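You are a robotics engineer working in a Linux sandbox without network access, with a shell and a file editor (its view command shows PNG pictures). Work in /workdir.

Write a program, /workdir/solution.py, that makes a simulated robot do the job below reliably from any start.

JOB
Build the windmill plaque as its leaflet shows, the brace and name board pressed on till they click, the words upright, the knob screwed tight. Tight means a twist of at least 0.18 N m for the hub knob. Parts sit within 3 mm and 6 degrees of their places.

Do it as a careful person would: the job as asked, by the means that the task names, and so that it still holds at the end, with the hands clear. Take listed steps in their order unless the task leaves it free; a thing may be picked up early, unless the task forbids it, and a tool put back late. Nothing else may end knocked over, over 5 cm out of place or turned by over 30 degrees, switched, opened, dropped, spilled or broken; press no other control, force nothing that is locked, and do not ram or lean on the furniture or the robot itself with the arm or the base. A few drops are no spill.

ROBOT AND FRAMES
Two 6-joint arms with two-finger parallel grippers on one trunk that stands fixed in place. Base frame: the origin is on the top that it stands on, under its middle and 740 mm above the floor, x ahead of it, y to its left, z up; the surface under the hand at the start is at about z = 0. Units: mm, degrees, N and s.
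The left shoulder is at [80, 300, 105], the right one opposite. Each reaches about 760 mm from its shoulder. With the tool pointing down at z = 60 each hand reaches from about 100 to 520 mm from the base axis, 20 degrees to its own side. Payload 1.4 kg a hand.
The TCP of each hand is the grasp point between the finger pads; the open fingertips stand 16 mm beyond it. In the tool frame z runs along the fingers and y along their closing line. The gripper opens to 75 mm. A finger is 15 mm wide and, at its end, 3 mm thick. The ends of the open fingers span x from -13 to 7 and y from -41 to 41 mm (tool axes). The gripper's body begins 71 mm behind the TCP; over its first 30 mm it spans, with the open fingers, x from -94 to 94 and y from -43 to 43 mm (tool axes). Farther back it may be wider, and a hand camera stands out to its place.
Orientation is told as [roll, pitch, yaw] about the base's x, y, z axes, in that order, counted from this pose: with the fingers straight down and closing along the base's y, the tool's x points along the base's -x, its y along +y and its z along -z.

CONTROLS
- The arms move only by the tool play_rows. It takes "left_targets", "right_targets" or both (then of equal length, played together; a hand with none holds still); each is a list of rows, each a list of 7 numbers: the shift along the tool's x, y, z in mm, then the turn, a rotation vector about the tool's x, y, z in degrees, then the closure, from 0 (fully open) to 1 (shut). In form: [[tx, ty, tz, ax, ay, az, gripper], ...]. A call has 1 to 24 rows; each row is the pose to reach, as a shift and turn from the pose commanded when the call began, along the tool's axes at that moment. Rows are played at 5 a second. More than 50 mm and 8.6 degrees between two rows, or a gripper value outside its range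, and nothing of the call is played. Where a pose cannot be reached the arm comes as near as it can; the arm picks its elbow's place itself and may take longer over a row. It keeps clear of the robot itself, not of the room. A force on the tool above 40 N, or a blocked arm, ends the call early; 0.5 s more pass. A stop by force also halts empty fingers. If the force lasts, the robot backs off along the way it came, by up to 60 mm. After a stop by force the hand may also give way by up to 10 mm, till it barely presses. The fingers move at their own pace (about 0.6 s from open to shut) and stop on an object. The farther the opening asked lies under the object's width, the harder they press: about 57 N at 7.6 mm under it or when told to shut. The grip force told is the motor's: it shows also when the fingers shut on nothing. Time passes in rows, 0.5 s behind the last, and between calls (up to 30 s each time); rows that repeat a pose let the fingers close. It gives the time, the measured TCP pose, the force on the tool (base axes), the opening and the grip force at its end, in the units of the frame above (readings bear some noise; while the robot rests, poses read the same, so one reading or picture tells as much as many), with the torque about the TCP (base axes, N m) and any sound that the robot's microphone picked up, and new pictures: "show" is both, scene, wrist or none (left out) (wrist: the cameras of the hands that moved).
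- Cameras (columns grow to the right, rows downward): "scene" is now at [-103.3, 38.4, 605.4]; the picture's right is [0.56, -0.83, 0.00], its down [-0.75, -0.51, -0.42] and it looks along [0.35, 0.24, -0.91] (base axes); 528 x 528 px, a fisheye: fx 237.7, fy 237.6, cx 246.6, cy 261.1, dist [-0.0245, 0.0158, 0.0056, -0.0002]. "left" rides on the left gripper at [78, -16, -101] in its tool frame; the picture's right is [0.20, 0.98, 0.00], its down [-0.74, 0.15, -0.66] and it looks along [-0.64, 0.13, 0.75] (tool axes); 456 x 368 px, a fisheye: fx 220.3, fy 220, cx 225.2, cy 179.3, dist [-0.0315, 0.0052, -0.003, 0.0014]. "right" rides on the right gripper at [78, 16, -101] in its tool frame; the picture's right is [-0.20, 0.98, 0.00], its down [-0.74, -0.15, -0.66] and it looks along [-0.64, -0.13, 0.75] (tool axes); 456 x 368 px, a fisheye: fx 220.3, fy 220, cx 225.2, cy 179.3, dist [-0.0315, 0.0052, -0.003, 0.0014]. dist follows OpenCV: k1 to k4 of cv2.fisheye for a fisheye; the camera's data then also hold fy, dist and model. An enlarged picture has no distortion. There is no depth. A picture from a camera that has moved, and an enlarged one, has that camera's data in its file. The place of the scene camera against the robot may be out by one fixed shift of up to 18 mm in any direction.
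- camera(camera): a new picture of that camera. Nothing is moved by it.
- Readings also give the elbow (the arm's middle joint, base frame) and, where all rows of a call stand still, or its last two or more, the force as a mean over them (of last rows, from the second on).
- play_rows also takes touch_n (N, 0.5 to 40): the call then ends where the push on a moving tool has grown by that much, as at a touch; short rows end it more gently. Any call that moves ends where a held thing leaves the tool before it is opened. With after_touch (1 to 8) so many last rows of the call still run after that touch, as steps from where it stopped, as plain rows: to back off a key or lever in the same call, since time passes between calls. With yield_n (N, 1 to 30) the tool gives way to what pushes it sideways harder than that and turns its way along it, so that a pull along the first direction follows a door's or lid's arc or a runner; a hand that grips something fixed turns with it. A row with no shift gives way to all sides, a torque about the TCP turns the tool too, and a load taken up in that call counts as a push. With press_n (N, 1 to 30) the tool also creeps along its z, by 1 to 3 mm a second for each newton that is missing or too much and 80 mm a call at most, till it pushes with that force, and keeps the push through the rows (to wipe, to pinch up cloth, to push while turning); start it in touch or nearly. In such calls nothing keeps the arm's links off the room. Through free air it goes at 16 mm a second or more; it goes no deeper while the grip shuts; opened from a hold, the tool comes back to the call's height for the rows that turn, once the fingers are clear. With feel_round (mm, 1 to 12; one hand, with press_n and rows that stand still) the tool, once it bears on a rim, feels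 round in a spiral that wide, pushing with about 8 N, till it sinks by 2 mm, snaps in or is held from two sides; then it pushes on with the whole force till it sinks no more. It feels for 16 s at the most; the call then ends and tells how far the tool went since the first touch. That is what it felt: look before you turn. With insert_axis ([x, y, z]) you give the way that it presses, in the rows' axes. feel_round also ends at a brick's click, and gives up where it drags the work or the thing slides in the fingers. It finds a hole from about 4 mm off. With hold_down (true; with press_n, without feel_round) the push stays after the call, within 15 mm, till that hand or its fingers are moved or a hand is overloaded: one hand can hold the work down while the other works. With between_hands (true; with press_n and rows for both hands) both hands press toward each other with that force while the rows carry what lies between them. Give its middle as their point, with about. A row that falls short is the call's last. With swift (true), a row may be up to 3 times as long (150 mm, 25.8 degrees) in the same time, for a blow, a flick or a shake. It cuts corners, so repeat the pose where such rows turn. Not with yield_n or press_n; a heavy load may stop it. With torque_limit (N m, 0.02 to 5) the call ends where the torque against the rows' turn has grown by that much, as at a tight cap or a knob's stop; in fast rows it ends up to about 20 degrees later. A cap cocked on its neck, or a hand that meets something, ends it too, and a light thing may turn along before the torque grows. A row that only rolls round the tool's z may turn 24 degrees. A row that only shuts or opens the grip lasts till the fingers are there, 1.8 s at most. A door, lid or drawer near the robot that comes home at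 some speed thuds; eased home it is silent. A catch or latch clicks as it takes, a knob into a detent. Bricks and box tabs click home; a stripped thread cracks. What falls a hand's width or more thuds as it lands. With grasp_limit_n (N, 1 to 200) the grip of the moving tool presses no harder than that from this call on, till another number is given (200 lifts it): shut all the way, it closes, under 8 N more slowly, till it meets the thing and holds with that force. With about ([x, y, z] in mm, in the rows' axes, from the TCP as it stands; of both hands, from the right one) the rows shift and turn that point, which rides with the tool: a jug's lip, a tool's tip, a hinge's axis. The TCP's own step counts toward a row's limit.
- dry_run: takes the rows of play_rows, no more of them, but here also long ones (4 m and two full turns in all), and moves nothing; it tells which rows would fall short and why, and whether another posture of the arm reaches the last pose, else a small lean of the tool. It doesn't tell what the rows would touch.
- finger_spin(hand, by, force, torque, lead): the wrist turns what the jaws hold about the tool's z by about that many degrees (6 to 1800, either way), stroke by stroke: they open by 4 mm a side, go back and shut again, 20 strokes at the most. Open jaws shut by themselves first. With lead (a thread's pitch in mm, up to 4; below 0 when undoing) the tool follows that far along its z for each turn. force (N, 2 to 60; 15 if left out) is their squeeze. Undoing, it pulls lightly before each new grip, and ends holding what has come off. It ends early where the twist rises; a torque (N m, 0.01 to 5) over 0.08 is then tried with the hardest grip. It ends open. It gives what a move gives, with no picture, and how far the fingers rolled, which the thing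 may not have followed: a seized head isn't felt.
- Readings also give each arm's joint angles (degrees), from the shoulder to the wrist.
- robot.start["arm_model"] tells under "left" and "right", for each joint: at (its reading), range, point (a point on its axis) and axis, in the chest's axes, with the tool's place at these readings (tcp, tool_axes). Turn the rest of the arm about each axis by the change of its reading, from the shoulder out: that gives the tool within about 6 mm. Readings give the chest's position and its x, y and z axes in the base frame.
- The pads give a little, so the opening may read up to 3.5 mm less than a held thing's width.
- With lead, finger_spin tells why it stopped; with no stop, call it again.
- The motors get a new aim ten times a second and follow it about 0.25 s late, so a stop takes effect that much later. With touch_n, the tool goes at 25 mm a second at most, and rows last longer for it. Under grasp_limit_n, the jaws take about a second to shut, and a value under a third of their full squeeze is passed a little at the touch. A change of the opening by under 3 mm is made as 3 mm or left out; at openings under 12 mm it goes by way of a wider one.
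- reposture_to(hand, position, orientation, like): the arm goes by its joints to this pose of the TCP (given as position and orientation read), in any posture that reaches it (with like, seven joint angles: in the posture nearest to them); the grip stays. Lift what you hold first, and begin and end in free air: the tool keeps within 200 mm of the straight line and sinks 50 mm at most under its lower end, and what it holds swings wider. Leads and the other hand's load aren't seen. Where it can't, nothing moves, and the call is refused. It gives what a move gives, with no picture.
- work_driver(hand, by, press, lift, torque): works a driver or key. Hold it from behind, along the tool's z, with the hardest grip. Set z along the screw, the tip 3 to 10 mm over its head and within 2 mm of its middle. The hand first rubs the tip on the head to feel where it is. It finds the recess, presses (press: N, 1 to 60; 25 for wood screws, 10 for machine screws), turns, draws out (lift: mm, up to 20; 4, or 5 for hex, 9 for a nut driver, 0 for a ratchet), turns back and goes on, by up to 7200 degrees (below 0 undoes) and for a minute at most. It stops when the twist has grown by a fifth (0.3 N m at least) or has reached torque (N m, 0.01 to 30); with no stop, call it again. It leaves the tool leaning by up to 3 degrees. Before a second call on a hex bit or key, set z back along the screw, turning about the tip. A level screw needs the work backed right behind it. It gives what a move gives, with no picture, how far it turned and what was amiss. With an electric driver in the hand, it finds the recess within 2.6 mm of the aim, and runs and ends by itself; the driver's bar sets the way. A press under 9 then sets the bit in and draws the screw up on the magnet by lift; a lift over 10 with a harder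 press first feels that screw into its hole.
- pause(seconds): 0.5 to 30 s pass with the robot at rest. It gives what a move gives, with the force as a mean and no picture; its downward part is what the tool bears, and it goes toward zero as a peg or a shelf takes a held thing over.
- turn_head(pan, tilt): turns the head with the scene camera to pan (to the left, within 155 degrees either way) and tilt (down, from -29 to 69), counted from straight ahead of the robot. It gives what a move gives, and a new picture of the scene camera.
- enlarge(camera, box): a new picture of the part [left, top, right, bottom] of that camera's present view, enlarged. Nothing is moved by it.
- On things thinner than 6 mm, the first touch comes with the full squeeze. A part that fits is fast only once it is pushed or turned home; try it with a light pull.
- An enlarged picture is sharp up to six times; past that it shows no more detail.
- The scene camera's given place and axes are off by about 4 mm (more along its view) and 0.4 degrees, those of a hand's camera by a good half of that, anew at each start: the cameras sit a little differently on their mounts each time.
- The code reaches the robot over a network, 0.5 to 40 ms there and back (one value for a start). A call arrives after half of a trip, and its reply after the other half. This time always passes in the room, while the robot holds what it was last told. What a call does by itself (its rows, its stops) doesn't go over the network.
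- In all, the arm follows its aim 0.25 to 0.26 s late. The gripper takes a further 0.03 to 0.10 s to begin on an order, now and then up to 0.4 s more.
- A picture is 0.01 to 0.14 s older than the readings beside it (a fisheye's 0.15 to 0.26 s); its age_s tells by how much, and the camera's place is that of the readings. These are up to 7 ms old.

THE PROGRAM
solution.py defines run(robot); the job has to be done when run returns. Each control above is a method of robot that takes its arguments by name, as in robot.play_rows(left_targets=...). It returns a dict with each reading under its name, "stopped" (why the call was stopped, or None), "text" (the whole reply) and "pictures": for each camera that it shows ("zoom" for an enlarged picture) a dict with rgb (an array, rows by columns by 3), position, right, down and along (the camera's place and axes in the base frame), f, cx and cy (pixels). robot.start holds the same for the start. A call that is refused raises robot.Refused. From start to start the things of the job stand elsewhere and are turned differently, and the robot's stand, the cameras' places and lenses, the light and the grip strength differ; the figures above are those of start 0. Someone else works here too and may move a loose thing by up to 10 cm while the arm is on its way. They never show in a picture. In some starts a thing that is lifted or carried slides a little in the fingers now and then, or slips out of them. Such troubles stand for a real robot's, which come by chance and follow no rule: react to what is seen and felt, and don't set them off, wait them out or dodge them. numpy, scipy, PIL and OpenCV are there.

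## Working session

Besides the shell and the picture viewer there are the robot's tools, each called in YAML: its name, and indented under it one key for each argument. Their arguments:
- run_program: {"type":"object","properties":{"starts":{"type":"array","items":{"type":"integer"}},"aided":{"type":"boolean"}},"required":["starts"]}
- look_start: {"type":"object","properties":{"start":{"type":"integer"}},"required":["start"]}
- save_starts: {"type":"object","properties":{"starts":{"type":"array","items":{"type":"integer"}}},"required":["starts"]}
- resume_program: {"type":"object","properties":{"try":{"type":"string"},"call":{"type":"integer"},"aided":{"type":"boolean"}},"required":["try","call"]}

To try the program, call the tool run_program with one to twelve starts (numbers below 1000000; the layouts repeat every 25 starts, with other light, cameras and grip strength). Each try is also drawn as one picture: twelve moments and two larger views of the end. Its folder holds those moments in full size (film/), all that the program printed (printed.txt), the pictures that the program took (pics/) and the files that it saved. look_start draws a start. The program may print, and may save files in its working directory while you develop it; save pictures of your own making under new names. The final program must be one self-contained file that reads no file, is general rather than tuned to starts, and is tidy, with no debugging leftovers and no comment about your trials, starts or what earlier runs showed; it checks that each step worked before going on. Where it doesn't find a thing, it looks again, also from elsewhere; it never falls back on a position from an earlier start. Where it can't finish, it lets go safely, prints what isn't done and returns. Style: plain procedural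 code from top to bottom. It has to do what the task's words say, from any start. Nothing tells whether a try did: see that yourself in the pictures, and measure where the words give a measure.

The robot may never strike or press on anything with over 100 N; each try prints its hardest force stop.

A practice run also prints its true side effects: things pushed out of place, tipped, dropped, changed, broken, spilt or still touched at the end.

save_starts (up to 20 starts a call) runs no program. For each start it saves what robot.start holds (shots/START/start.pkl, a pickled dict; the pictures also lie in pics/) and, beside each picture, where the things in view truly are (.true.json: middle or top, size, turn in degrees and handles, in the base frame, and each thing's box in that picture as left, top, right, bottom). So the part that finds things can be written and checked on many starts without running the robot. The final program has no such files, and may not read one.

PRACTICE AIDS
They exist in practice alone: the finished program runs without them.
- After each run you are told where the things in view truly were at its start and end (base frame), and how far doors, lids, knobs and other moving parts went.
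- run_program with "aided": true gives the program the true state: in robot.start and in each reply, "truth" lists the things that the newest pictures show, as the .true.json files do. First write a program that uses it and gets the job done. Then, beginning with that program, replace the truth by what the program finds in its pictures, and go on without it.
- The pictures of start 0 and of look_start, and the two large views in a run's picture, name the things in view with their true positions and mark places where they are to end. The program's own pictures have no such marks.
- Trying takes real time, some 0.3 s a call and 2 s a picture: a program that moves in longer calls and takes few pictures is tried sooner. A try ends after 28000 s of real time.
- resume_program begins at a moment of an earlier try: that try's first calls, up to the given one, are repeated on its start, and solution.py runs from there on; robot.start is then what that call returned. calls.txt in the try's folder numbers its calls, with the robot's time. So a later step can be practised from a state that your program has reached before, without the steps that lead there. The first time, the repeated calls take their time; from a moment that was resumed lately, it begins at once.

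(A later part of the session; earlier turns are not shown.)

View /workdir/pics/m.png

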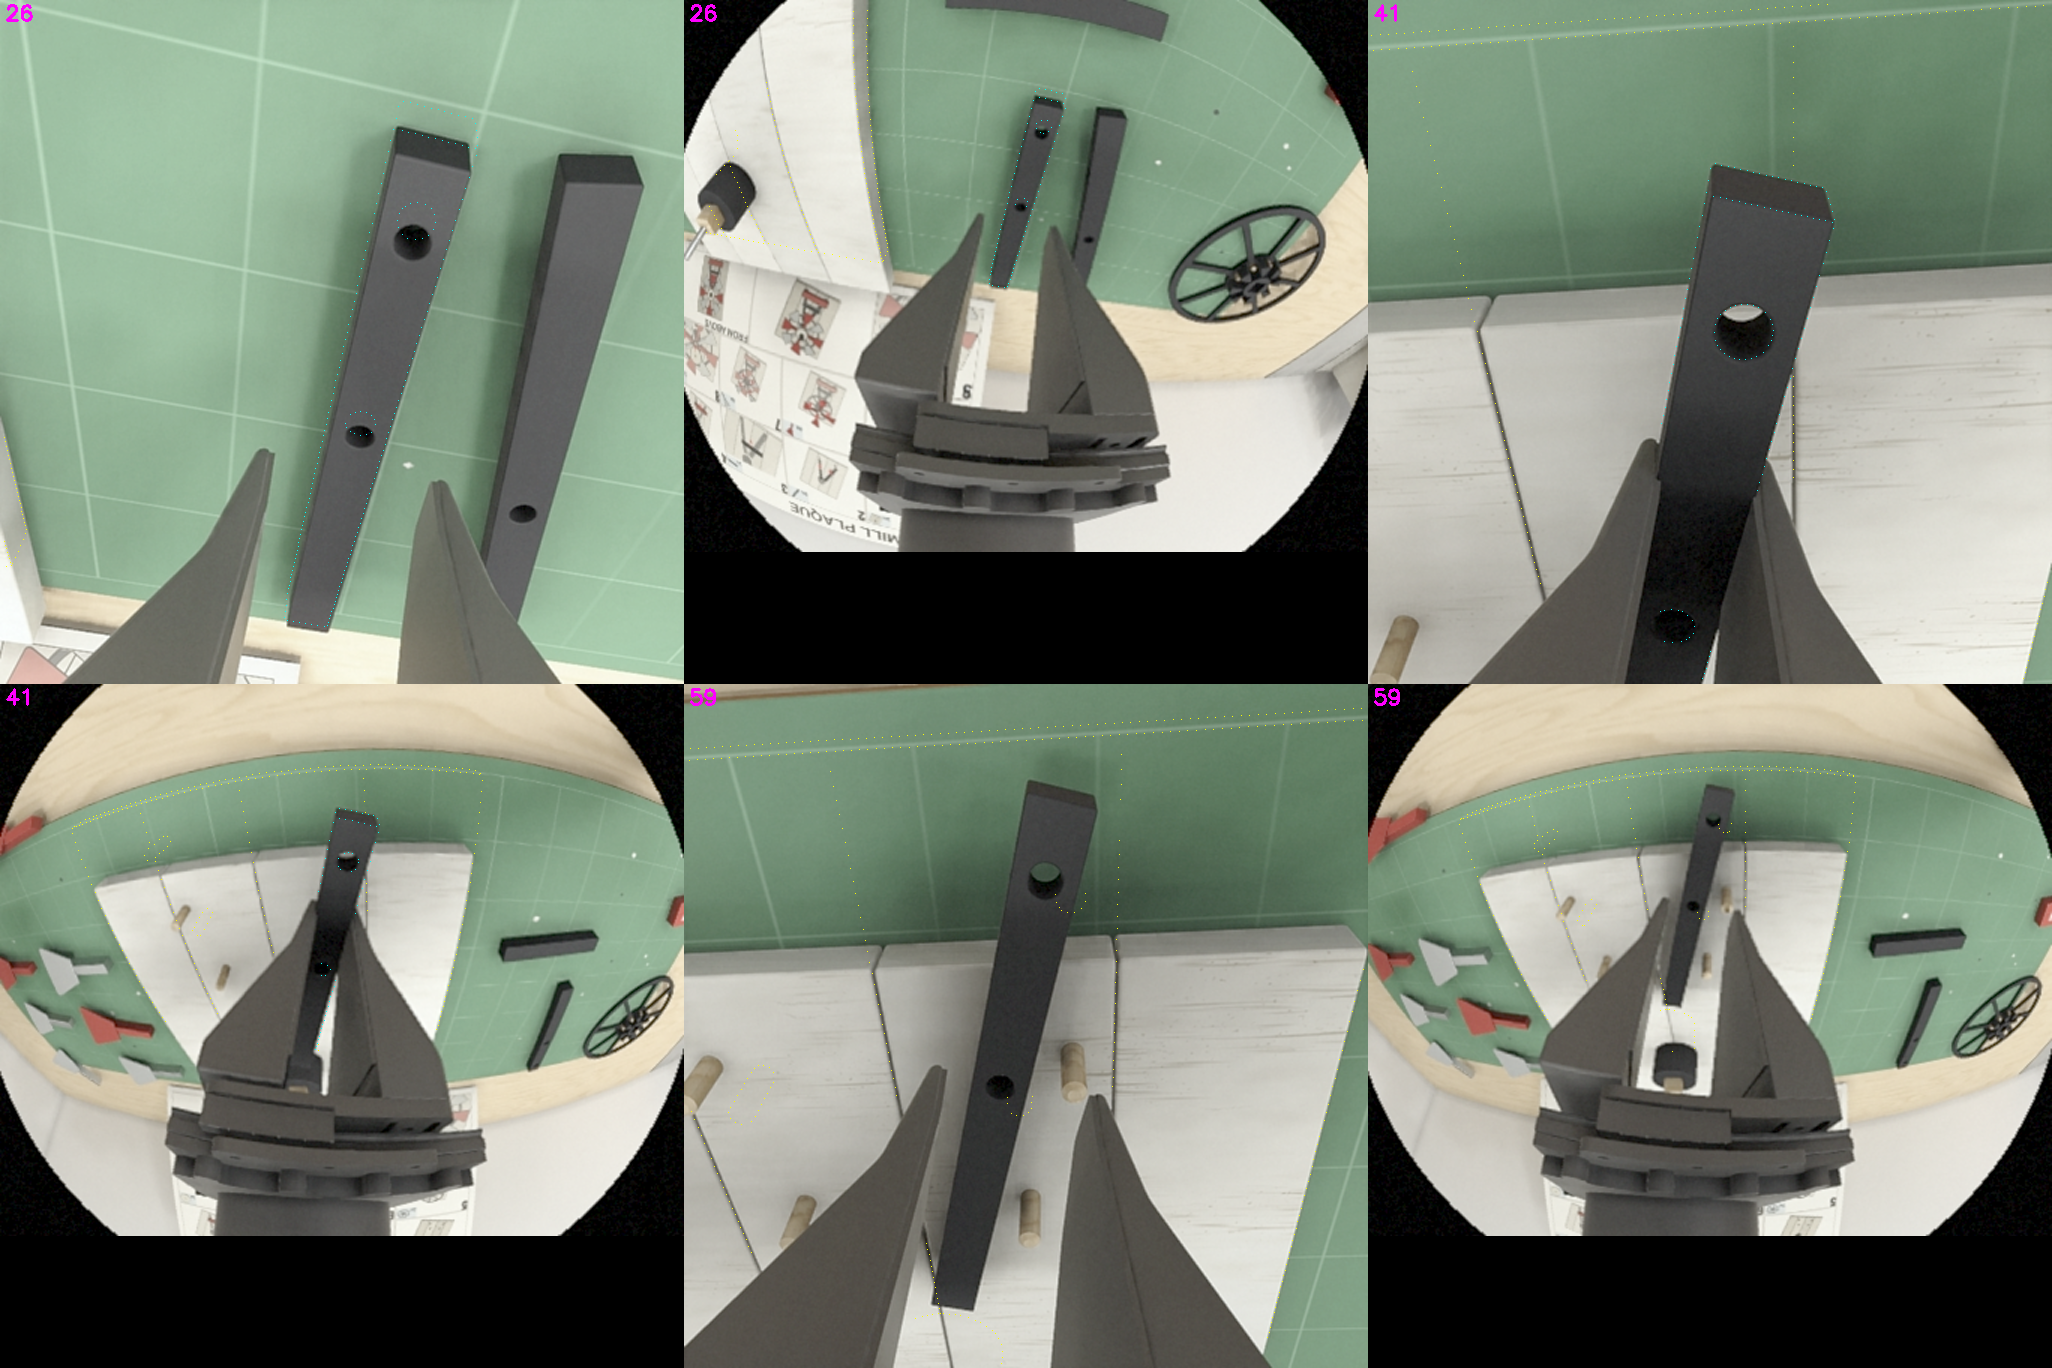

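```bash
cd /workdir/dev; cat src/35_fit.py src/30_cam.py; grep -n "register" ../runs/035_start15/log.txt | head -30
```

```text
# ---------------------------------------------------------------- fitting solids to pictures
#
# A thing has a kind, a body, a pose and the covariance ("spread") of that pose. A shot has its pictures, all from
# one camera pose, the spread of that pose, and the blockers that hide things in it.

def thing(kind, pose, covariance, body=None):
    return {"kind": kind, "body": body or BODY[kind], "pose": pose, "spread": covariance}


def aim(shot, pose):
    for holder in (shot, *shot["pics"]):
        holder["pose"] = pose


def edges_of(shot, pic, item, others):
    spacing = {"mat": 8.0, "plaque": 5.0}.get(item["kind"], 3.0) * (1.0 if pic["dist"] is not None else 1.5)
    blockers = [(other["body"], other["pose"], 0.3) for other in others
                if other is not item and other["kind"] != "mat"]
    return outline(pic, item["body"], item["pose"], shot["blockers"] + blockers, spacing)


def best_nudge(outlines, pose, covariance):
    """The likeliest nudge of a pose that lays outlines (picture, edge) on their pictures, by rounds of draws."""
    root = np.linalg.cholesky(covariance)
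    slopes = np.vstack([leverage(edge, pose) for _, edge in outlines]) @ root
    if len(slopes) < 10:
        return np.zeros(6)
    reach = int(np.clip(3.5 * np.percentile(np.linalg.norm(slopes, axis=1), 90), 5, 70))
    fits = np.vstack([likeness(pic, edge, reach) for pic, edge in outlines])
    dice = np.random.default_rng(0)
    best, mean, scatter = np.zeros(6), np.zeros(6), 1.7 * np.eye(6)
    for blur in (0.12, 0.08, 0.05, 0.03, 0.0):
        width = max(0.7, blur * reach)
        table = np.pad(gaussian_filter1d(maximum_filter1d(fits, int(width) | 1), width), ((0, 0), (1, 1)))
        table /= math.sqrt(width)
        draws = np.vstack([best, dice.multivariate_normal(mean, scatter, 100 * min(reach, 25))])
        steps = np.clip(np.rint(draws @ slopes.T).astype(int) + reach + 1, 0, 2 * reach + 2)
        scores = table[np.arange(len(table)), steps].sum(axis=1)
        elite = draws[np.argsort(0.012 * (draws ** 2).sum(axis=1) - np.log(scores + 1e-6))[:30]]
        best, mean, scatter = elite[0], elite.mean(axis=0), 1.5 * np.cov(elite.T) + 1e-3 * np.eye(6)
    return root @ best


def fit(shot, items, others=(), rough=(), reaches=(6, 4, 3, 3)):
    """Moves the camera and the items till their outlines lie on the pictures' edges.

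    The rough ones (the shot itself, or items) are first sought over their whole spread. The others only hide.
    Each item gets its "seen" count of outline points and their "match" from 0 to 1.
    """
    movers, everything = [shot, *items], [*items, *others]
    starts = [mover.get("prior", mover["pose"]) for mover in movers]
    prior = block_diag(*[np.linalg.inv(mover["spread"]) for mover in movers])
    steps = np.array([gap(start, mover["pose"]) for start, mover in zip(starts, movers)])

    def move():
        aim(shot, nudged(starts[0], steps[0]))
        for item, start, step in zip(items, starts[1:], steps[1:]):
            item["pose"] = nudged(start, step)

    for mover in rough:
        index = [mover is each for each in movers].index(True)
        group = [mover] if index else items
        outlines = [(pic, edges_of(shot, pic, item, everything)) for pic in shot["pics"] for item in group]
        steps[index] += best_nudge(outlines, mover["pose"], mover["spread"]) * (1 if index else -1)
        move()
    for reach in reaches:
        normal, pull = prior.copy(), -prior @ steps.ravel()
        for index, item in enumerate(items, 1):
            found = []
            for pic in shot["pics"]:
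                edge = edges_of(shot, pic, item, everything)
                offsets, strength = nearest_edges(pic, edge, reach)
                scale = np.linalg.norm(edge["across"], axis=1)
                slack = np.hypot(0.55, 0.1 * scale) * max(1.0, reach / 3.6)
                weights = 0.15 * np.clip((strength - 1.5) / 6, 0, 1) / (slack ** 2 + offsets ** 2)
                slopes = np.zeros((len(offsets), len(movers), 6))
                slopes[:, 0], slopes[:, index] = -leverage(edge, shot["pose"]), leverage(edge, item["pose"])
                slopes = slopes.reshape(len(offsets), steps.size)
                # A whole outline may show a little too wide or too narrow; that says nothing about its distance.
                bulge = edge["rim"] * np.hypot(0.15, 0.12 * scale)
                common = weights * bulge / math.sqrt(1 + weights @ bulge ** 2)
                weighted = slopes * weights[:, None] - np.outer(common, common @ slopes)
                normal += weighted.T @ slopes
                pull += weighted.T @ offsets
                telling = edge["rim"] | np.isin(edge["paint"], ("grid", "groove"))
                found.append((np.exp(-0.5 * (offsets / np.hypot(0.9, 0.2 * scale)) ** 2) * (strength > 2))[telling])
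            found = np.concatenate(found)
            item["seen"], item["match"] = len(found), found.sum() / max(len(found), 1)
        steps += np.linalg.solve(normal, pull).reshape(-1, 6)
        move()
    covariance = np.linalg.inv(normal)
    for index, mover in enumerate(movers):
        mover.pop("prior", None)
        mover["spread"] = covariance[6 * index:6 * index + 6, 6 * index:6 * index + 6]


def sharpness(pic, points):
    """The picture's pixels per mm on level ground at these points."""
    ways = pic["pose"][:3, 3] - points
    return pic["focal"][0] * ways[..., 2] / (ways ** 2).sum(axis=-1)


def top_view(pic, low, high, z, cell, blockers):
    """A level grid of points (rows along x), their pixels, and which of them the picture shows well."""
    x, y = np.meshgrid(np.arange(low[0], high[0], cell), np.arange(low[1], high[1], cell), indexing="ij")
    points = np.dstack([x, y, np.full(x.shape, float(z))])
    known = ~unseen(pic, points.reshape(-1, 3), blockers).reshape(x.shape)
    return points, project(pic, points), known & (sharpness(pic, points) > (0.27 if cell < 4 else 0.1))


def shadow(body, pose, eye, low, size, z, cell):
    """How much of each cell of a level grid a body covers, as seen from the eye."""
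    mask = np.zeros(3 * np.array(size), np.uint8)
    for corners in body["corners"]:
        corners = carry(pose, corners)
        corners = eye + (corners - eye) * ((z - eye[2]) / np.minimum(corners[:, 2:] - eye[2], -20.0))
        hull = cv2.convexHull(np.rint(48 * (corners[:, 1::-1] - low[1::-1]) / cell + 16).astype(np.int32))
        cv2.fillConvexPoly(mask, hull, 255, shift=4)
    return cv2.resize(mask, None, fx=1 / 3, fy=1 / 3, interpolation=cv2.INTER_AREA).astype(np.float32) / 255


def grown(image, radius):
    width = 2 * round(radius) + 1
    return cv2.dilate(image.astype(np.float32), cv2.getStructuringElement(cv2.MORPH_ELLIPSE, (width, width)))


def search(pic, kind, poses, radius, blockers, cell=1.5):
    """Slides the poses within the radius to where the kind's colour fills its outline best, and ends around it.

    Gives the best one's score (1 for a perfect fit in full view), its share in view, its area and the pose.
    """
    body, eye = BODY[kind], pic["pose"][:3, 3]
    middle = carry(poses[0], body["centres"][0] * UP)
    half = np.linalg.norm(np.vstack(body["corners"]), axis=1).max() + 25
    slack = round(radius / cell)
    low = middle[:2] - half - slack * cell
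    _, pixels, known = top_view(pic, low, 2 * middle[:2] - low, middle[2], cell, blockers)
    paint = sample(pic["paints"][PAINT[kind]], pixels)
    if kind == "mat":
        paint += sample(sum(pic["paints"].values()) - pic["paints"]["green"], pixels) / 2
    elif PAINT[kind] == "red":
        paint = -grown(-grown(paint, 5 / cell), 5 / cell)
    known = known.astype(np.float32)
    paint = cv2.GaussianBlur(paint * known, (0, 0), 1.0)
    size = tuple(np.array(known.shape) - 2 * slack)
    results = []
    for pose in poses:
        inside = shadow(body, pose, eye, low + slack * cell, size, middle[2], cell)
        around = grown(inside, 5) - grown(inside, 2)
        inside = cv2.GaussianBlur(inside, (0, 0), 1.0)
        area = (inside ** 2).sum()
        scores = (cv2.matchTemplate(paint, 2 * inside - 0.7 * around, cv2.TM_CCORR)
                  - cv2.matchTemplate(known, inside ** 2, cv2.TM_CCORR))
        row, column = np.unravel_index(scores.argmax(), scores.shape)
        shown = (known[row:row + size[0], column:column + size[1]] * inside ** 2).sum()
        results.append((scores[row, column] / area, shown / area, area * cell ** 2,
                        shift((row - slack) * cell, (column - slack) * cell) @ pose))
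    return max(results, key=lambda result: result[0])


# ---------------------------------------------------------------- pictures

def picture(data, gains):
    """A picture with its lens and its colours; gains are that camera's last white balance, kept up to date."""
    pose = shift(*data["position"])
    pose[:3, :3] = Rotation.from_matrix(np.column_stack([data["right"], data["down"], data["along"]])).as_matrix()
    rgb = np.ascontiguousarray(data["rgb"], np.float32)
    return {"rgb": rgb, "pose": pose, "paints": paints(rgb, gains),
            "src": DBG["last"], "gains": gains.copy(),  # dbg
            "focal": np.array([data["f"], data.get("fy", data["f"])], float),
            "centre": np.array([data["cx"], data["cy"]], float),
            "dist": np.array(data["dist"], float) if data.get("model") == "fisheye" else None}


def paints(rgb, gains):
    """How green, red, black and white each pixel is, after a white balance on the mat."""
    smooth = cv2.GaussianBlur(rgb, (0, 0), 0.7)
    red, green, blue = np.moveaxis(smooth, 2, 0)
    mat = (green > 1.17 * red) & (green > 1.05 * blue) & (green > 45)
    if mat.mean() > 0.03:
        gains[:] = np.array([81.0, 115.0, 90.0]) / np.median(smooth[mat], axis=0)
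    red, green, blue = np.moveaxis(np.log(smooth * gains + 8), 2, 0)
    light = np.maximum(red, green)
    greenish = expit((green - red - 0.16) / 0.03) * expit((green - blue - 0.07) / 0.04)
    reddish = expit((red - green - 0.45) / 0.06)
    plain = (1 - greenish) * (1 - reddish)
    wood = np.median(np.r_[(blue - red)[(np.abs(blue - red + 0.33) < 0.13) & (plain > 0.9)], [-0.27] * 2000])
    cool = expit((blue - red - 0.6 * wood) / 0.025)
    bright = expit((light - math.log(100)) / 0.07)
    return {"green": greenish, "red": reddish * expit((blue - green + 0.3) / 0.04),
            "black": plain * (1 - bright) * expit((blue - red + 0.25) / 0.05),
            "white": np.maximum(plain * bright * cool, expit((smooth.min(axis=2) - 243) / 2))}


def bend(dist, angle):
    square = angle * angle
    return angle * (1 + square * (dist[0] + square * (dist[1] + square * (dist[2] + square * dist[3]))))


def project(pic, points):
    local = carry(inv(pic["pose"]), points)
    if pic["dist"] is None:
        scale = 1 / np.maximum(local[..., 2], 1e-3)
    else:
        radius = np.hypot(local[..., 0], local[..., 1]) + 1e-9
        scale = bend(pic["dist"], np.minimum(np.arctan2(radius, local[..., 2]), 1.5)) / radius
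    return pic["centre"] + pic["focal"] * local[..., :2] * scale[..., None]


def in_view(pic, pixels, border=2.0):
    height, width = pic["rgb"].shape[:2]
    inside = ((pixels >= border) & (pixels <= np.array([width, height]) - 1 - border)).all(axis=-1)
    if pic["dist"] is not None:
        inside &= np.linalg.norm((pixels - pic["centre"]) / pic["focal"], axis=-1) < 0.97
    return inside


def sample(image, pixels):
    """The image at an array of rows of pixels."""
    if not pixels.size:
        return np.zeros(pixels.shape[:2] + image.shape[2:])
    return cv2.remap(np.asarray(image, np.float32), np.asarray(pixels, np.float32), None, cv2.INTER_LINEAR,
                     borderMode=cv2.BORDER_REPLICATE)


def unseen(pic, points, blockers):
    """Which points lie outside the picture or behind one of the blockers (body, pose, margin)."""
    out = ~in_view(pic, project(pic, points))
    for body, pose, margin in blockers:
        out[~out] = hidden(body, pose, pic["pose"][:3, 3], points[~out], margin)
    return out


def outline(pic, body, pose, blockers=(), spacing=5.0):
    """Points along those edges of a body that the picture shows, with their outward normals in the picture."""
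    eye = pic["pose"][:3, 3]
    edges = body["edges"]
    facing = np.einsum("nkj,nj->nk", edges[:, 2:], unit(carry(inv(pose), eye) - edges[:, 0]))
    rim = (facing[:, 0] > 0) != (facing[:, 1] > 0)
    shown = np.flatnonzero(rim | ((facing.min(axis=1) > 0.1) & body["sharp"]))
    ends = unit(carry(pose, edges[shown, :2]) - eye)
    span = np.arccos(np.clip((ends[:, 0] * ends[:, 1]).sum(axis=1), -1, 1)) * pic["focal"][0] / spacing
    counts = np.diff(np.r_[0, np.floor(np.cumsum(span) + 0.5)]).astype(int)
    edge = np.repeat(shown, counts)
    share = (np.arange(len(edge)) - np.repeat(np.cumsum(counts) - counts, counts) + 0.5) / np.repeat(counts, counts)
    way = (edges[edge, 1] - edges[edge, 0]) @ pose[:3, :3].T
    points = carry(pose, edges[edge, 0]) + way * share[:, None]
    outward = unit(edges[edge, 2] + edges[edge, 3]) @ pose[:3, :3].T
    keep = ~unseen(pic, points + 0.1 * outward, [*blockers, (body, pose, 0.0)])
    edge, way, points, outward = edge[keep], unit(way[keep]), points[keep], outward[keep]
    pixels = project(pic, points)
    across = unit(np.cross(way, points - eye))
    across *= np.where((across * outward).sum(axis=1) < 0, -1.0, 1.0)[:, None]
    tangent = unit(project(pic, points + 0.1 * way) - pixels)
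    normal = np.c_[-tangent[:, 1], tangent[:, 0]]
    scale = ((project(pic, points + 0.1 * across) - pixels) * normal).sum(axis=1) / 0.1
    return {"points": points, "pixels": pixels, "normal": normal * np.sign(scale)[:, None],
            "across": across * np.abs(scale)[:, None], "paint": body["paint"][edge],
            "edge": edge, "share": share[keep],  # dbg
            "rim": rim[edge] & ~hidden(body, pose, eye, eye + 3 * (points + 0.5 * across - eye))}


def leverage(edge, pose):
    """How many pixels each point of an outline moves outward for each component of a nudge of that pose."""
    return np.c_[edge["across"], np.radians(np.cross(edge["points"] - pose[:3, 3], edge["across"]))]


def crossings(edge, reach):
    """Rows of pixels across an outline, from inside to outside."""
    return edge["pixels"][:, None] + np.arange(-reach - 4, reach + 5)[:, None] * edge["normal"][:, None]


def contrast(pic, edge, reach):
    """How strong an edge, or the thin line that is drawn there, shows at each step across an outline."""
    rows = crossings(edge, reach)
    along = 1.5 * edge["normal"][:, None, ::-1] * [-1, 1]
    colours = sum(sample(pic["rgb"], rows + side * along) for side in (-1, 0, 1)) / 3
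    grey = colours.mean(axis=2)
    step = np.sqrt((gaussian_filter1d(colours, 1.0, axis=1, order=1) ** 2).mean(axis=2))
    hollow = gaussian_filter1d(grey, 1.5, axis=1, order=2)
    paint = edge["paint"][:, None]
    strength = np.select([paint == "groove", paint == "grid"], [3 * hollow, -6 * hollow], step)
    strength *= 10 / np.sqrt(gaussian_filter1d(grey, 3.0, axis=1) + 10) * in_view(pic, rows, 1.0)
    return np.maximum(strength, 0)[:, 4:-4]


def likeness(pic, edge, reach):
    """How well each step across an outline passes for it, from 0 to 1: its colour has to end there."""
    rows = crossings(edge, reach)
    lines = np.isin(edge["paint"], ("grid", "groove"))
    out = np.minimum(contrast(pic, edge, reach) / 6, 1.0) * np.where(lines, 0.6, 0.2)[:, None]
    for paint, image in pic["paints"].items():
        chosen = edge["rim"] & (edge["paint"] == paint)
        values = sample(image, rows[chosen])
        fall = (values[:, 2:-6] - values[:, 6:-2]) * in_view(pic, rows[chosen, 4:-4], 3.0)
        out[chosen] = np.maximum(out[chosen], fall)
    return out


def nearest_edges(pic, edge, reach):
    """How far out from each point of an outline the picture's edge lies, and how strong it is."""
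    strength = contrast(pic, edge, reach)
    before, here, after = strength[:, :-2], strength[:, 1:-1], strength[:, 2:]
    steps = np.arange(1 - reach, reach)
    peaks = here * (here >= before) * (here > after)
    best = np.arange(len(peaks)), np.argmax(np.minimum(peaks, 12 + 0.2 * peaks) * np.exp(-2 * (steps / reach) ** 2), 1)
    fine = 0.5 * (before[best] - after[best]) / np.minimum(before[best] - 2 * here[best] + after[best], -1e-6)
    return steps[best[1]] + np.clip(fine, -0.5, 0.5), peaks[best]


100:[12] register 1 [(407, np.float64(0.41)), (234, np.float64(0.65))]
140:[18] register 1 [(391, np.float64(0.65)), (209, np.float64(0.74))]
197:[26] register 1 [(258, np.float64(0.79)), (104, np.float64(0.7))]
243:[32] register 1 [(242, np.float64(0.85)), (91, np.float64(0.75))]
250:[36] register 1 [(221, np.float64(0.85)), (75, np.float64(0.85))]
260:[41] register 1 [(420, np.float64(0.64)), (149, np.float64(0.79))]
265:[44] register 1 [(371, np.float64(0.62)), (147, np.float64(0.81))]
281:[53] register 1 [(305, np.float64(0.59)), (150, np.float64(0.53))]
289:[59] register 1 [(435, np.float64(0.65)), (145, np.float64(0.77))]
296:[62] register 1 [(420, np.float64(0.63)), (144, np.float64(0.71))]
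299:[64] register 1 [(366, np.float64(0.63)), (144, np.float64(0.76))]
319:[82] register 1 [(266, np.float64(0.79)), (91, np.float64(0.62))]
357:[92] register 1 [(229, np.float64(0.87)), (21, np.float64(0.66))]
364:[96] register 1 [(215, np.float64(0.87)), (15, np.float64(0.66))]
376:[101] register 1 [(186, np.float64(0.9)), (66, np.float64(0.78))]
393:[115] register 1 [(257, np.float64(0.81)), (58, np.float64(0.87))]
426:[122] register 1 [(228, np.float64(0.82)), (43, np.float64(0.85))]
433:[126] register 1 [(191, np.float64(0.81)), (38, np.float64(0.79))]
443:[131] register 1 [(422, np.float64(0.62)), (135, np.float64(0.82))]
448:[134] register 1 [(391, np.float64(0.59)), (136, np.float64(0.83))]
464:[143] register 1 [(331, np.float64(0.54)), (127, np.float64(0.6))]
472:[149] register 1 [(439, np.float64(0.59)), (132, np.float64(0.72))]
479:[152] register 1 [(439, np.float64(0.65)), (136, np.float64(0.67))]
482:[154] register 1 [(394, np.float64(0.61)), (134, np.float64(0.74))]
495:[164] register 1 [(335, np.float64(0.85)), (68, np.float64(0.84))]
519:[168] register 1 [(308, np.float64(0.85)), (62, np.float64(0.88))]
525:[172] register 1 [(281, np.float64(0.88)), (57, np.float64(0.91))]
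534:[177] register 1 [(52, np.float64(0.45)), (224, np.float64(0.6))]
539:[180] register 1 [(31, np.float64(0.57)), (221, np.float64(0.77))]
551:[187] register 1 [(11, np.float64(0.24)), (196, np.float64(0.68))]
```

```bash
cd /workdir/dev; cat src/55_find.py; cat env.py; cat rp.py | head -40
```

```text
# ---------------------------------------------------------------- finding the things on the table

def surroundings(cell):
    """The corners of the part of the table that the work is kept to."""
    middle = cell["mat"]["pose"][:2, 3]
    return np.array([-70.0, middle[1] - 620]), middle + [270, 600]


def in_the_way(cell, shot, paint):
    """What hides a loose part of this colour in the shot, or cannot be told from it."""
    plaque = cell["plaque"]
    return [*shot["blockers"], (cell["leaflet"]["body"], cell["leaflet"]["pose"], 6.0),
            (plaque["body"] if paint == "white" else FITTINGS, plaque["pose"], 2.5),
            *[(part["body"], part["pose"], 2.5) for part in cell["mounted"]]]


def on_a_step(cell, kind, pose, margin=4.0):
    points = carry(pose, SKIN[kind])
    return np.ptp(ground(cell, points + margin * unit(points - points.mean(axis=0)))) > 1


def nearest_rim(cell, place):
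    """Of the nearest edge of the mat or the plaque: how far ahead it is, the way out over it, and its height."""
    rims = []
    for board, half in ((cell["mat"]["pose"], MAT_HALF), (cell["plaque"]["pose"], PLAQUE_HALF)):
        local = carry(inv(board), place)[:2]
        axis = np.argmax(np.abs(local) - half)
        rims.append((half[axis] - abs(local[axis]), np.sign(local[axis]) * board[:3, axis], board[2, 3]))
    return min(rims, key=lambda rim: abs(rim[0]))


def ways_to_lie(cell, kind, pose):
    """How a part may lie about this pose: level, or tipped over the edge of the mat or the plaque that it is on."""
    flat = level(pose, ground(cell, pose[:3, 3]))
    if not on_a_step(cell, kind, flat):
        return [thing(kind, flat, spread(2.5, 2.5, 0.3, 0.5, 0.5, 4))]
    heights = ground(cell, carry(flat, 1.2 * SKIN[kind]))
    ahead, way, z = nearest_rim(cell, pose[:3, 3])
    top = level(pose, z)
    hinge = shift(*top[:3, 3] + ahead * way)
    parts = [thing(kind, level(pose, z), spread(3, 3, 0.3, 0.5, 0.5, 4)) for z in np.unique(heights)]
    for angle in (6, 12, 22, 32, 42):
        tipped = hinge @ turn(*angle * np.cross(UP, way)) @ inv(hinge) @ top
        sunk = heights.min() - carry(tipped, SKIN[kind])[:, 2].min()
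        if abs(sunk) < 5:
            parts.append(thing(kind, shift(z=sunk) @ tipped, spread(3, 3, 1.5, 4, 4, 4)))
    return parts + [thing(kind, pose, spread(3, 3, 1.5, 4, 4, 4))] * (lean(pose) > 2)


def fit_lying(cell, shot, kind, pose, others):
    """A part fitted from a rough pose."""
    trials = ways_to_lie(cell, kind, pose)
    for trial in trials:
        fit({**shot, "spread": FIXED}, [trial], others, [trial])
        points = carry(trial["pose"], SKIN[kind])
        trial["sunk"] = (ground(cell, points - 4 * unit(points - points.mean(axis=0))) - points[:, 2]).max() > 4
    return max(trials, key=lambda trial: trial["match"] - 0.04 * (lean(trial["pose"]) > 2) - 0.3 * trial["sunk"])


def appraise(cell, shot, pic, part):
    """Notes how well a part's colour fills its outline, how much of it shows, and the area that this explains."""
    blockers = in_the_way(cell, shot, PAINT[part["kind"]])
    part["fill"], part["shown"], area, _ = search(pic, part["kind"], [part["pose"]], 3, blockers)
    part["merit"], part["sharp"] = part["fill"] * area, sharpness(pic, part["pose"][:3, 3])
    return part


def identify(cell, shot, pic, place, kinds, radius=30):
    """The part of one of these kinds that the picture shows around a place, or None."""
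    blockers = in_the_way(cell, shot, PAINT[kinds[0]])
    ahead, way, z = nearest_rim(cell, place)
    stances = [shift(*place[:2], ground(cell, place))]
    if abs(ahead) < 30:
        stances += [shift(*place[:2], z - 1) @ turn(*angle * np.cross(UP, way)) for angle in (15, 30)]
    guesses = []
    for kind in kinds:
        yaws = range(0, PERIOD[kind], 5 if kind == "wheel" else 10)
        poses = [stance @ turn(z=yaw) for stance in stances for yaw in yaws]
        score, shown, area, pose = search(pic, kind, poses, radius, blockers)
        note("guess", kind, pose[:2, 3], round(score, 2), round(shown, 2))  # dbg
        if shown > 0.6 and score > 0.12 * shown:
            guesses.append((score * area, kind, pose))
    others = [cell["plaque"], *cell["mounted"]]
    parts = [appraise(cell, shot, pic, fit_lying(cell, shot, kind, pose, others))
             for _, kind, pose in sorted(guesses, key=lambda guess: -guess[0])[:2]]
    for part in parts: note("fitted", part["kind"], part["pose"][:3, 3], heading(part["pose"]), lean(part["pose"]), part["seen"], part["match"], part["fill"], part["shown"], part["merit"])  # dbg
    parts = [part for part in parts if sure(part, 0.5) and part["fill"] > max(0.2, 1 - part["match"]) * part["shown"]]
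    return max(parts, key=lambda part: part["merit"], default=None)


def footprint(part, eye, low, size, cell):
    return shadow(part["body"], part["pose"], eye, low, size, 15.0, cell) > 0.3


def notice(cell, shot, pic):
    """Notes the loose parts that the picture shows, and strikes off those that it should show but does not."""
    keep("notice", cell, shot, pic)  # dbg
    view, eye = {**shot, "pics": [pic]}, pic["pose"][:3, 3]
    low, high = surroundings(cell)
    size = 3.0
    for paint in ("black", "red", "white"):
        points, pixels, known = top_view(pic, low, high, 15.0, size, in_the_way(cell, shot, paint))
        free = (sample(pic["paints"][paint], pixels) > 0.5) & known
        cell["unseen"][paint] = np.where(known, 0.0, cell["unseen"][paint])
        noted = [(part, footprint(part, eye, low, known.shape, size))
                 for part in cell["loose"] if PAINT[part["kind"]] == paint]
        for part, own in noted:
            if known[own].sum() > 0.9 * own.sum() and sharpness(pic, part["pose"][:3, 3]) > 0.8 * part["sharp"]:
                appraise(cell, shot, pic, part)
            if known[own].sum() > 0.5 * own.sum() and free[own].sum() < 0.15 * known[own].sum():
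                note("gone", part["kind"], part["pose"][:3, 3])  # dbg
                strike(cell, part)
        kinds = [kind for kind in PARTS if PAINT[kind] == paint]
        solid = cv2.morphologyEx(free.astype(np.uint8), cv2.MORPH_OPEN, np.ones((2, 2), np.uint8))
        _, blobs, sizes, _ = cv2.connectedComponentsWithStats(grown(solid, 1).astype(np.uint8))
        for blob in 1 + np.argsort(-sizes[1:, cv2.CC_STAT_AREA]):
            while 300 < (left := (blobs == blob) & free).sum() * size ** 2 < 12000:
                middle = (points[left].min(axis=0) + points[left].max(axis=0)) / 2
                part = identify(cell, view, pic, middle, kinds, 20 + np.ptp(points[left], axis=0).max() / 4)
                own = part and footprint(part, eye, low, known.shape, size)
                if not part or (own & left).sum() * size ** 2 < 200:
                    cell["unseen"][paint][left] = 20.0
                    break
                free &= grown(own, 3) == 0
                rivals = [other for other, area in noted if (area & own).sum() > 0.15 * min(area.sum(), own.sum())]
                if all(part["merit"] > (0.9 if part["sharp"] > 0.8 * rival["sharp"] else 1.4) * rival["merit"]
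                       for rival in rivals):
                    strike(cell, *rivals)
                    cell["loose"].append(part)


def strike(cell, *parts):
    cell["loose"] = [other for other in cell["loose"] if not any(other is part for part in parts)]


def find_board(pic, kind, poses, radius, blockers):
    """The mat, the plaque or the leaflet, roughly."""
    score, shown, _, pose = search(pic, kind, poses, radius, blockers, 5.0)
    note("board", kind, pose[:2, 3], heading(pose), score, shown)  # dbg
    if score < 0.25 * shown or shown < 0.25:
        raise Trouble(f"the {kind} is not to be seen")
    return thing(kind, pose, spread(6, 6, 0.05, 0.02, 0.02, 2.5))


def scene_shot(cell, towards):
    pan = math.degrees(math.atan2(towards[1], towards[0] + 350))
    pic = picture(act(cell, "turn_head", pan=pan, tilt=60.0)["pictures"]["scene"], cell["gains"]["scene"])
    return {"pics": [pic], "pose": pic["pose"], "blockers": robot_blockers(cell, HANDS),
            "spread": spread(10, 10, 10, 0.4, 0.4, 0.4)}


def find_mat(cell, shot):
    """Fits the mat; that fixes the frame in which all else is placed."""
    keep("find_mat", cell, shot)  # dbg
    pic = shot["pics"][0]
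    poses = [shift(330, 0, MAT_TOP) @ turn(z=yaw) for yaw in range(-30, 31, 3)]
    mat = find_board(pic, "mat", poses, 350, shot["blockers"])
    view = {**shot, "pics": [dict(pic)], "spread": spread(0.1, 0.1, 10, 0.3, 0.3, 0.01)}
    rim = thing("rim", mat["pose"], mat["spread"], MAT_RIM)
    fit(view, [rim], rough=[rim, view, rim])
    note("mat", rim["pose"][:2, 3], heading(rim["pose"]), rim["seen"], rim["match"])  # dbg
    if not sure(rim, 0.4):
        raise Trouble("the mat's edges are not to be seen")
    cell["mat"] = thing("mat", level(rim["pose"], MAT_TOP), FIXED)


def find_plaque(cell, shot):
    """Finds the bare plaque and the leaflet in the scene camera's wide and enlarged pictures."""
    keep("find_plaque", cell, shot)  # dbg
    mat, wide, close = dict(cell["mat"]), *shot["pics"]
    leaflet = find_board(wide, "leaflet", [mat["pose"] @ shift(MAT_HALF[0] + 30, 0, -MAT_TOP)], 40, shot["blockers"])
    poses = [level(mat["pose"], PLAQUE_TOP) @ turn(z=yaw) for yaw in range(0, 180, 4)]
    rough = find_board(wide, "plaque", poses, 200, [*shot["blockers"], (leaflet["body"], leaflet["pose"], 10.0)])
    view = {**shot, "pics": [close], "spread": FIXED}
    trials = [{**rough, "pose": rough["pose"] @ turn(z=yaw)} for yaw in (0, 180)]
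    for trial in trials:
        fit(view, [trial], rough=[trial, trial])
        hub = carry(trial["pose"], at_height(circle(14, HUB_X), HUB_TOP / 2))
        trial["hub"] = sample(close["paints"]["white"], project(close, hub)[None]).mean()
    plaque = min(trials, key=lambda trial: trial["hub"])
    leaflet["spread"] = spread(15, 20, 0.05, 0.02, 0.02, 2)
    fit({**shot, "spread": FIXED}, [leaflet], rough=[leaflet, leaflet])
    before = shot["pose"]
    shot["spread"] = spread(3, 6, 5, 0.3, 0.3, 0.3)
    fit(shot, [mat], [plaque], [shot], reaches=(3,))
    plaque.update(pose=level(shot["pose"] @ inv(before) @ plaque["pose"], PLAQUE_TOP),
                  spread=spread(3, 3, 0.05, 0.02, 0.02, 1))
    shot["spread"] = spread(3, 3, 5, 0.3, 0.3, 0.3)
    fit(shot, [mat, plaque], rough=[plaque], reaches=(5, 4, 3, 3))
    note("plaque", plaque["pose"][:2, 3], heading(plaque["pose"]), plaque["match"], [t["hub"] for t in trials], mat["match"], "leaflet", leaflet["pose"][:2, 3], leaflet["match"])  # dbg
    if not sure(plaque, 0.3):
        raise Trouble("the plaque is not to be seen")
    cell["plaque"], cell["leaflet"] = plaque, leaflet
    set_plaque(cell, plaque["pose"])


import sys,pickle,time,glob,os,copy
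sys.path.insert(0,'/workdir/dev')
import build
open('/tmp/devsol.py','w').write(build.source())
exec(compile(build.source(),'/tmp/devsol.py','exec'))
from mont import mont
np.set_printoptions(suppress=True,precision=2,linewidth=170)
def overlay(pic,items,up=1,blockers=(),gam=1):
    im=cv2.resize(np.clip(255*(pic['rgb']/255)**gam,0,255).astype(np.uint8),None,fx=up,fy=up,interpolation=cv2.INTER_CUBIC)
    for it in items:
        body,pose=(it['body'],it['pose']) if isinstance(it,dict) else it[:2]
        o=outline(pic,body,pose,blockers,spacing=3/up)
        for u,v in (o['pixels']+.5)*up-.5: im[min(int(round(v)),im.shape[0]-1),min(int(round(u)),im.shape[1]-1)]=(255,255,0) if not(isinstance(it,dict) and it.get('rides')) else (0,255,255)
    return im
def paintpic(pic):
    p=pic['paints'];im=np.zeros(pic['rgb'].shape)+[200,160,90]
    for k,c in dict(green=[0,140,0],red=[255,0,0],black=[0,0,0],white=[255,255,255]).items(): im+=p[k][...,None]*(np.array(c)-[200,160,90])
    return np.clip(im,0,255).astype(np.uint8)
def repic(p,gains=None):
    q={k:p[k] for k in('focal','centre','dist','pose')};q['rgb']=p['rgb'].astype(np.float32);q['paints']=paints(q['rgb'],np.ones(3) if gains is None else gains);return q
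import pickle,sys
def replies(run):
    f=open(f'/workdir/runs/{run}/replies.pkl','rb');out={}
    while True:
        try: n,c,a,r=pickle.load(f);out[n]=(c,a,r)
        except (EOFError,pickle.UnpicklingError): return out
if __name__=='__main__':
    R=replies(sys.argv[1])
    for n in sys.argv[2:]:
        c,a,r=R[int(n)];print('---',n,c,{k:(v if not isinstance(v,list) else [round(x,1) for x in v[-1]] if isinstance(v[-1],list) else v) for k,v in a.items()},[k for k in r if not k.startswith(('left','right','chest','head'))]);print('\n'.join(l for l in r['text'].splitlines() if not l.startswith(('chest','head'))))
```

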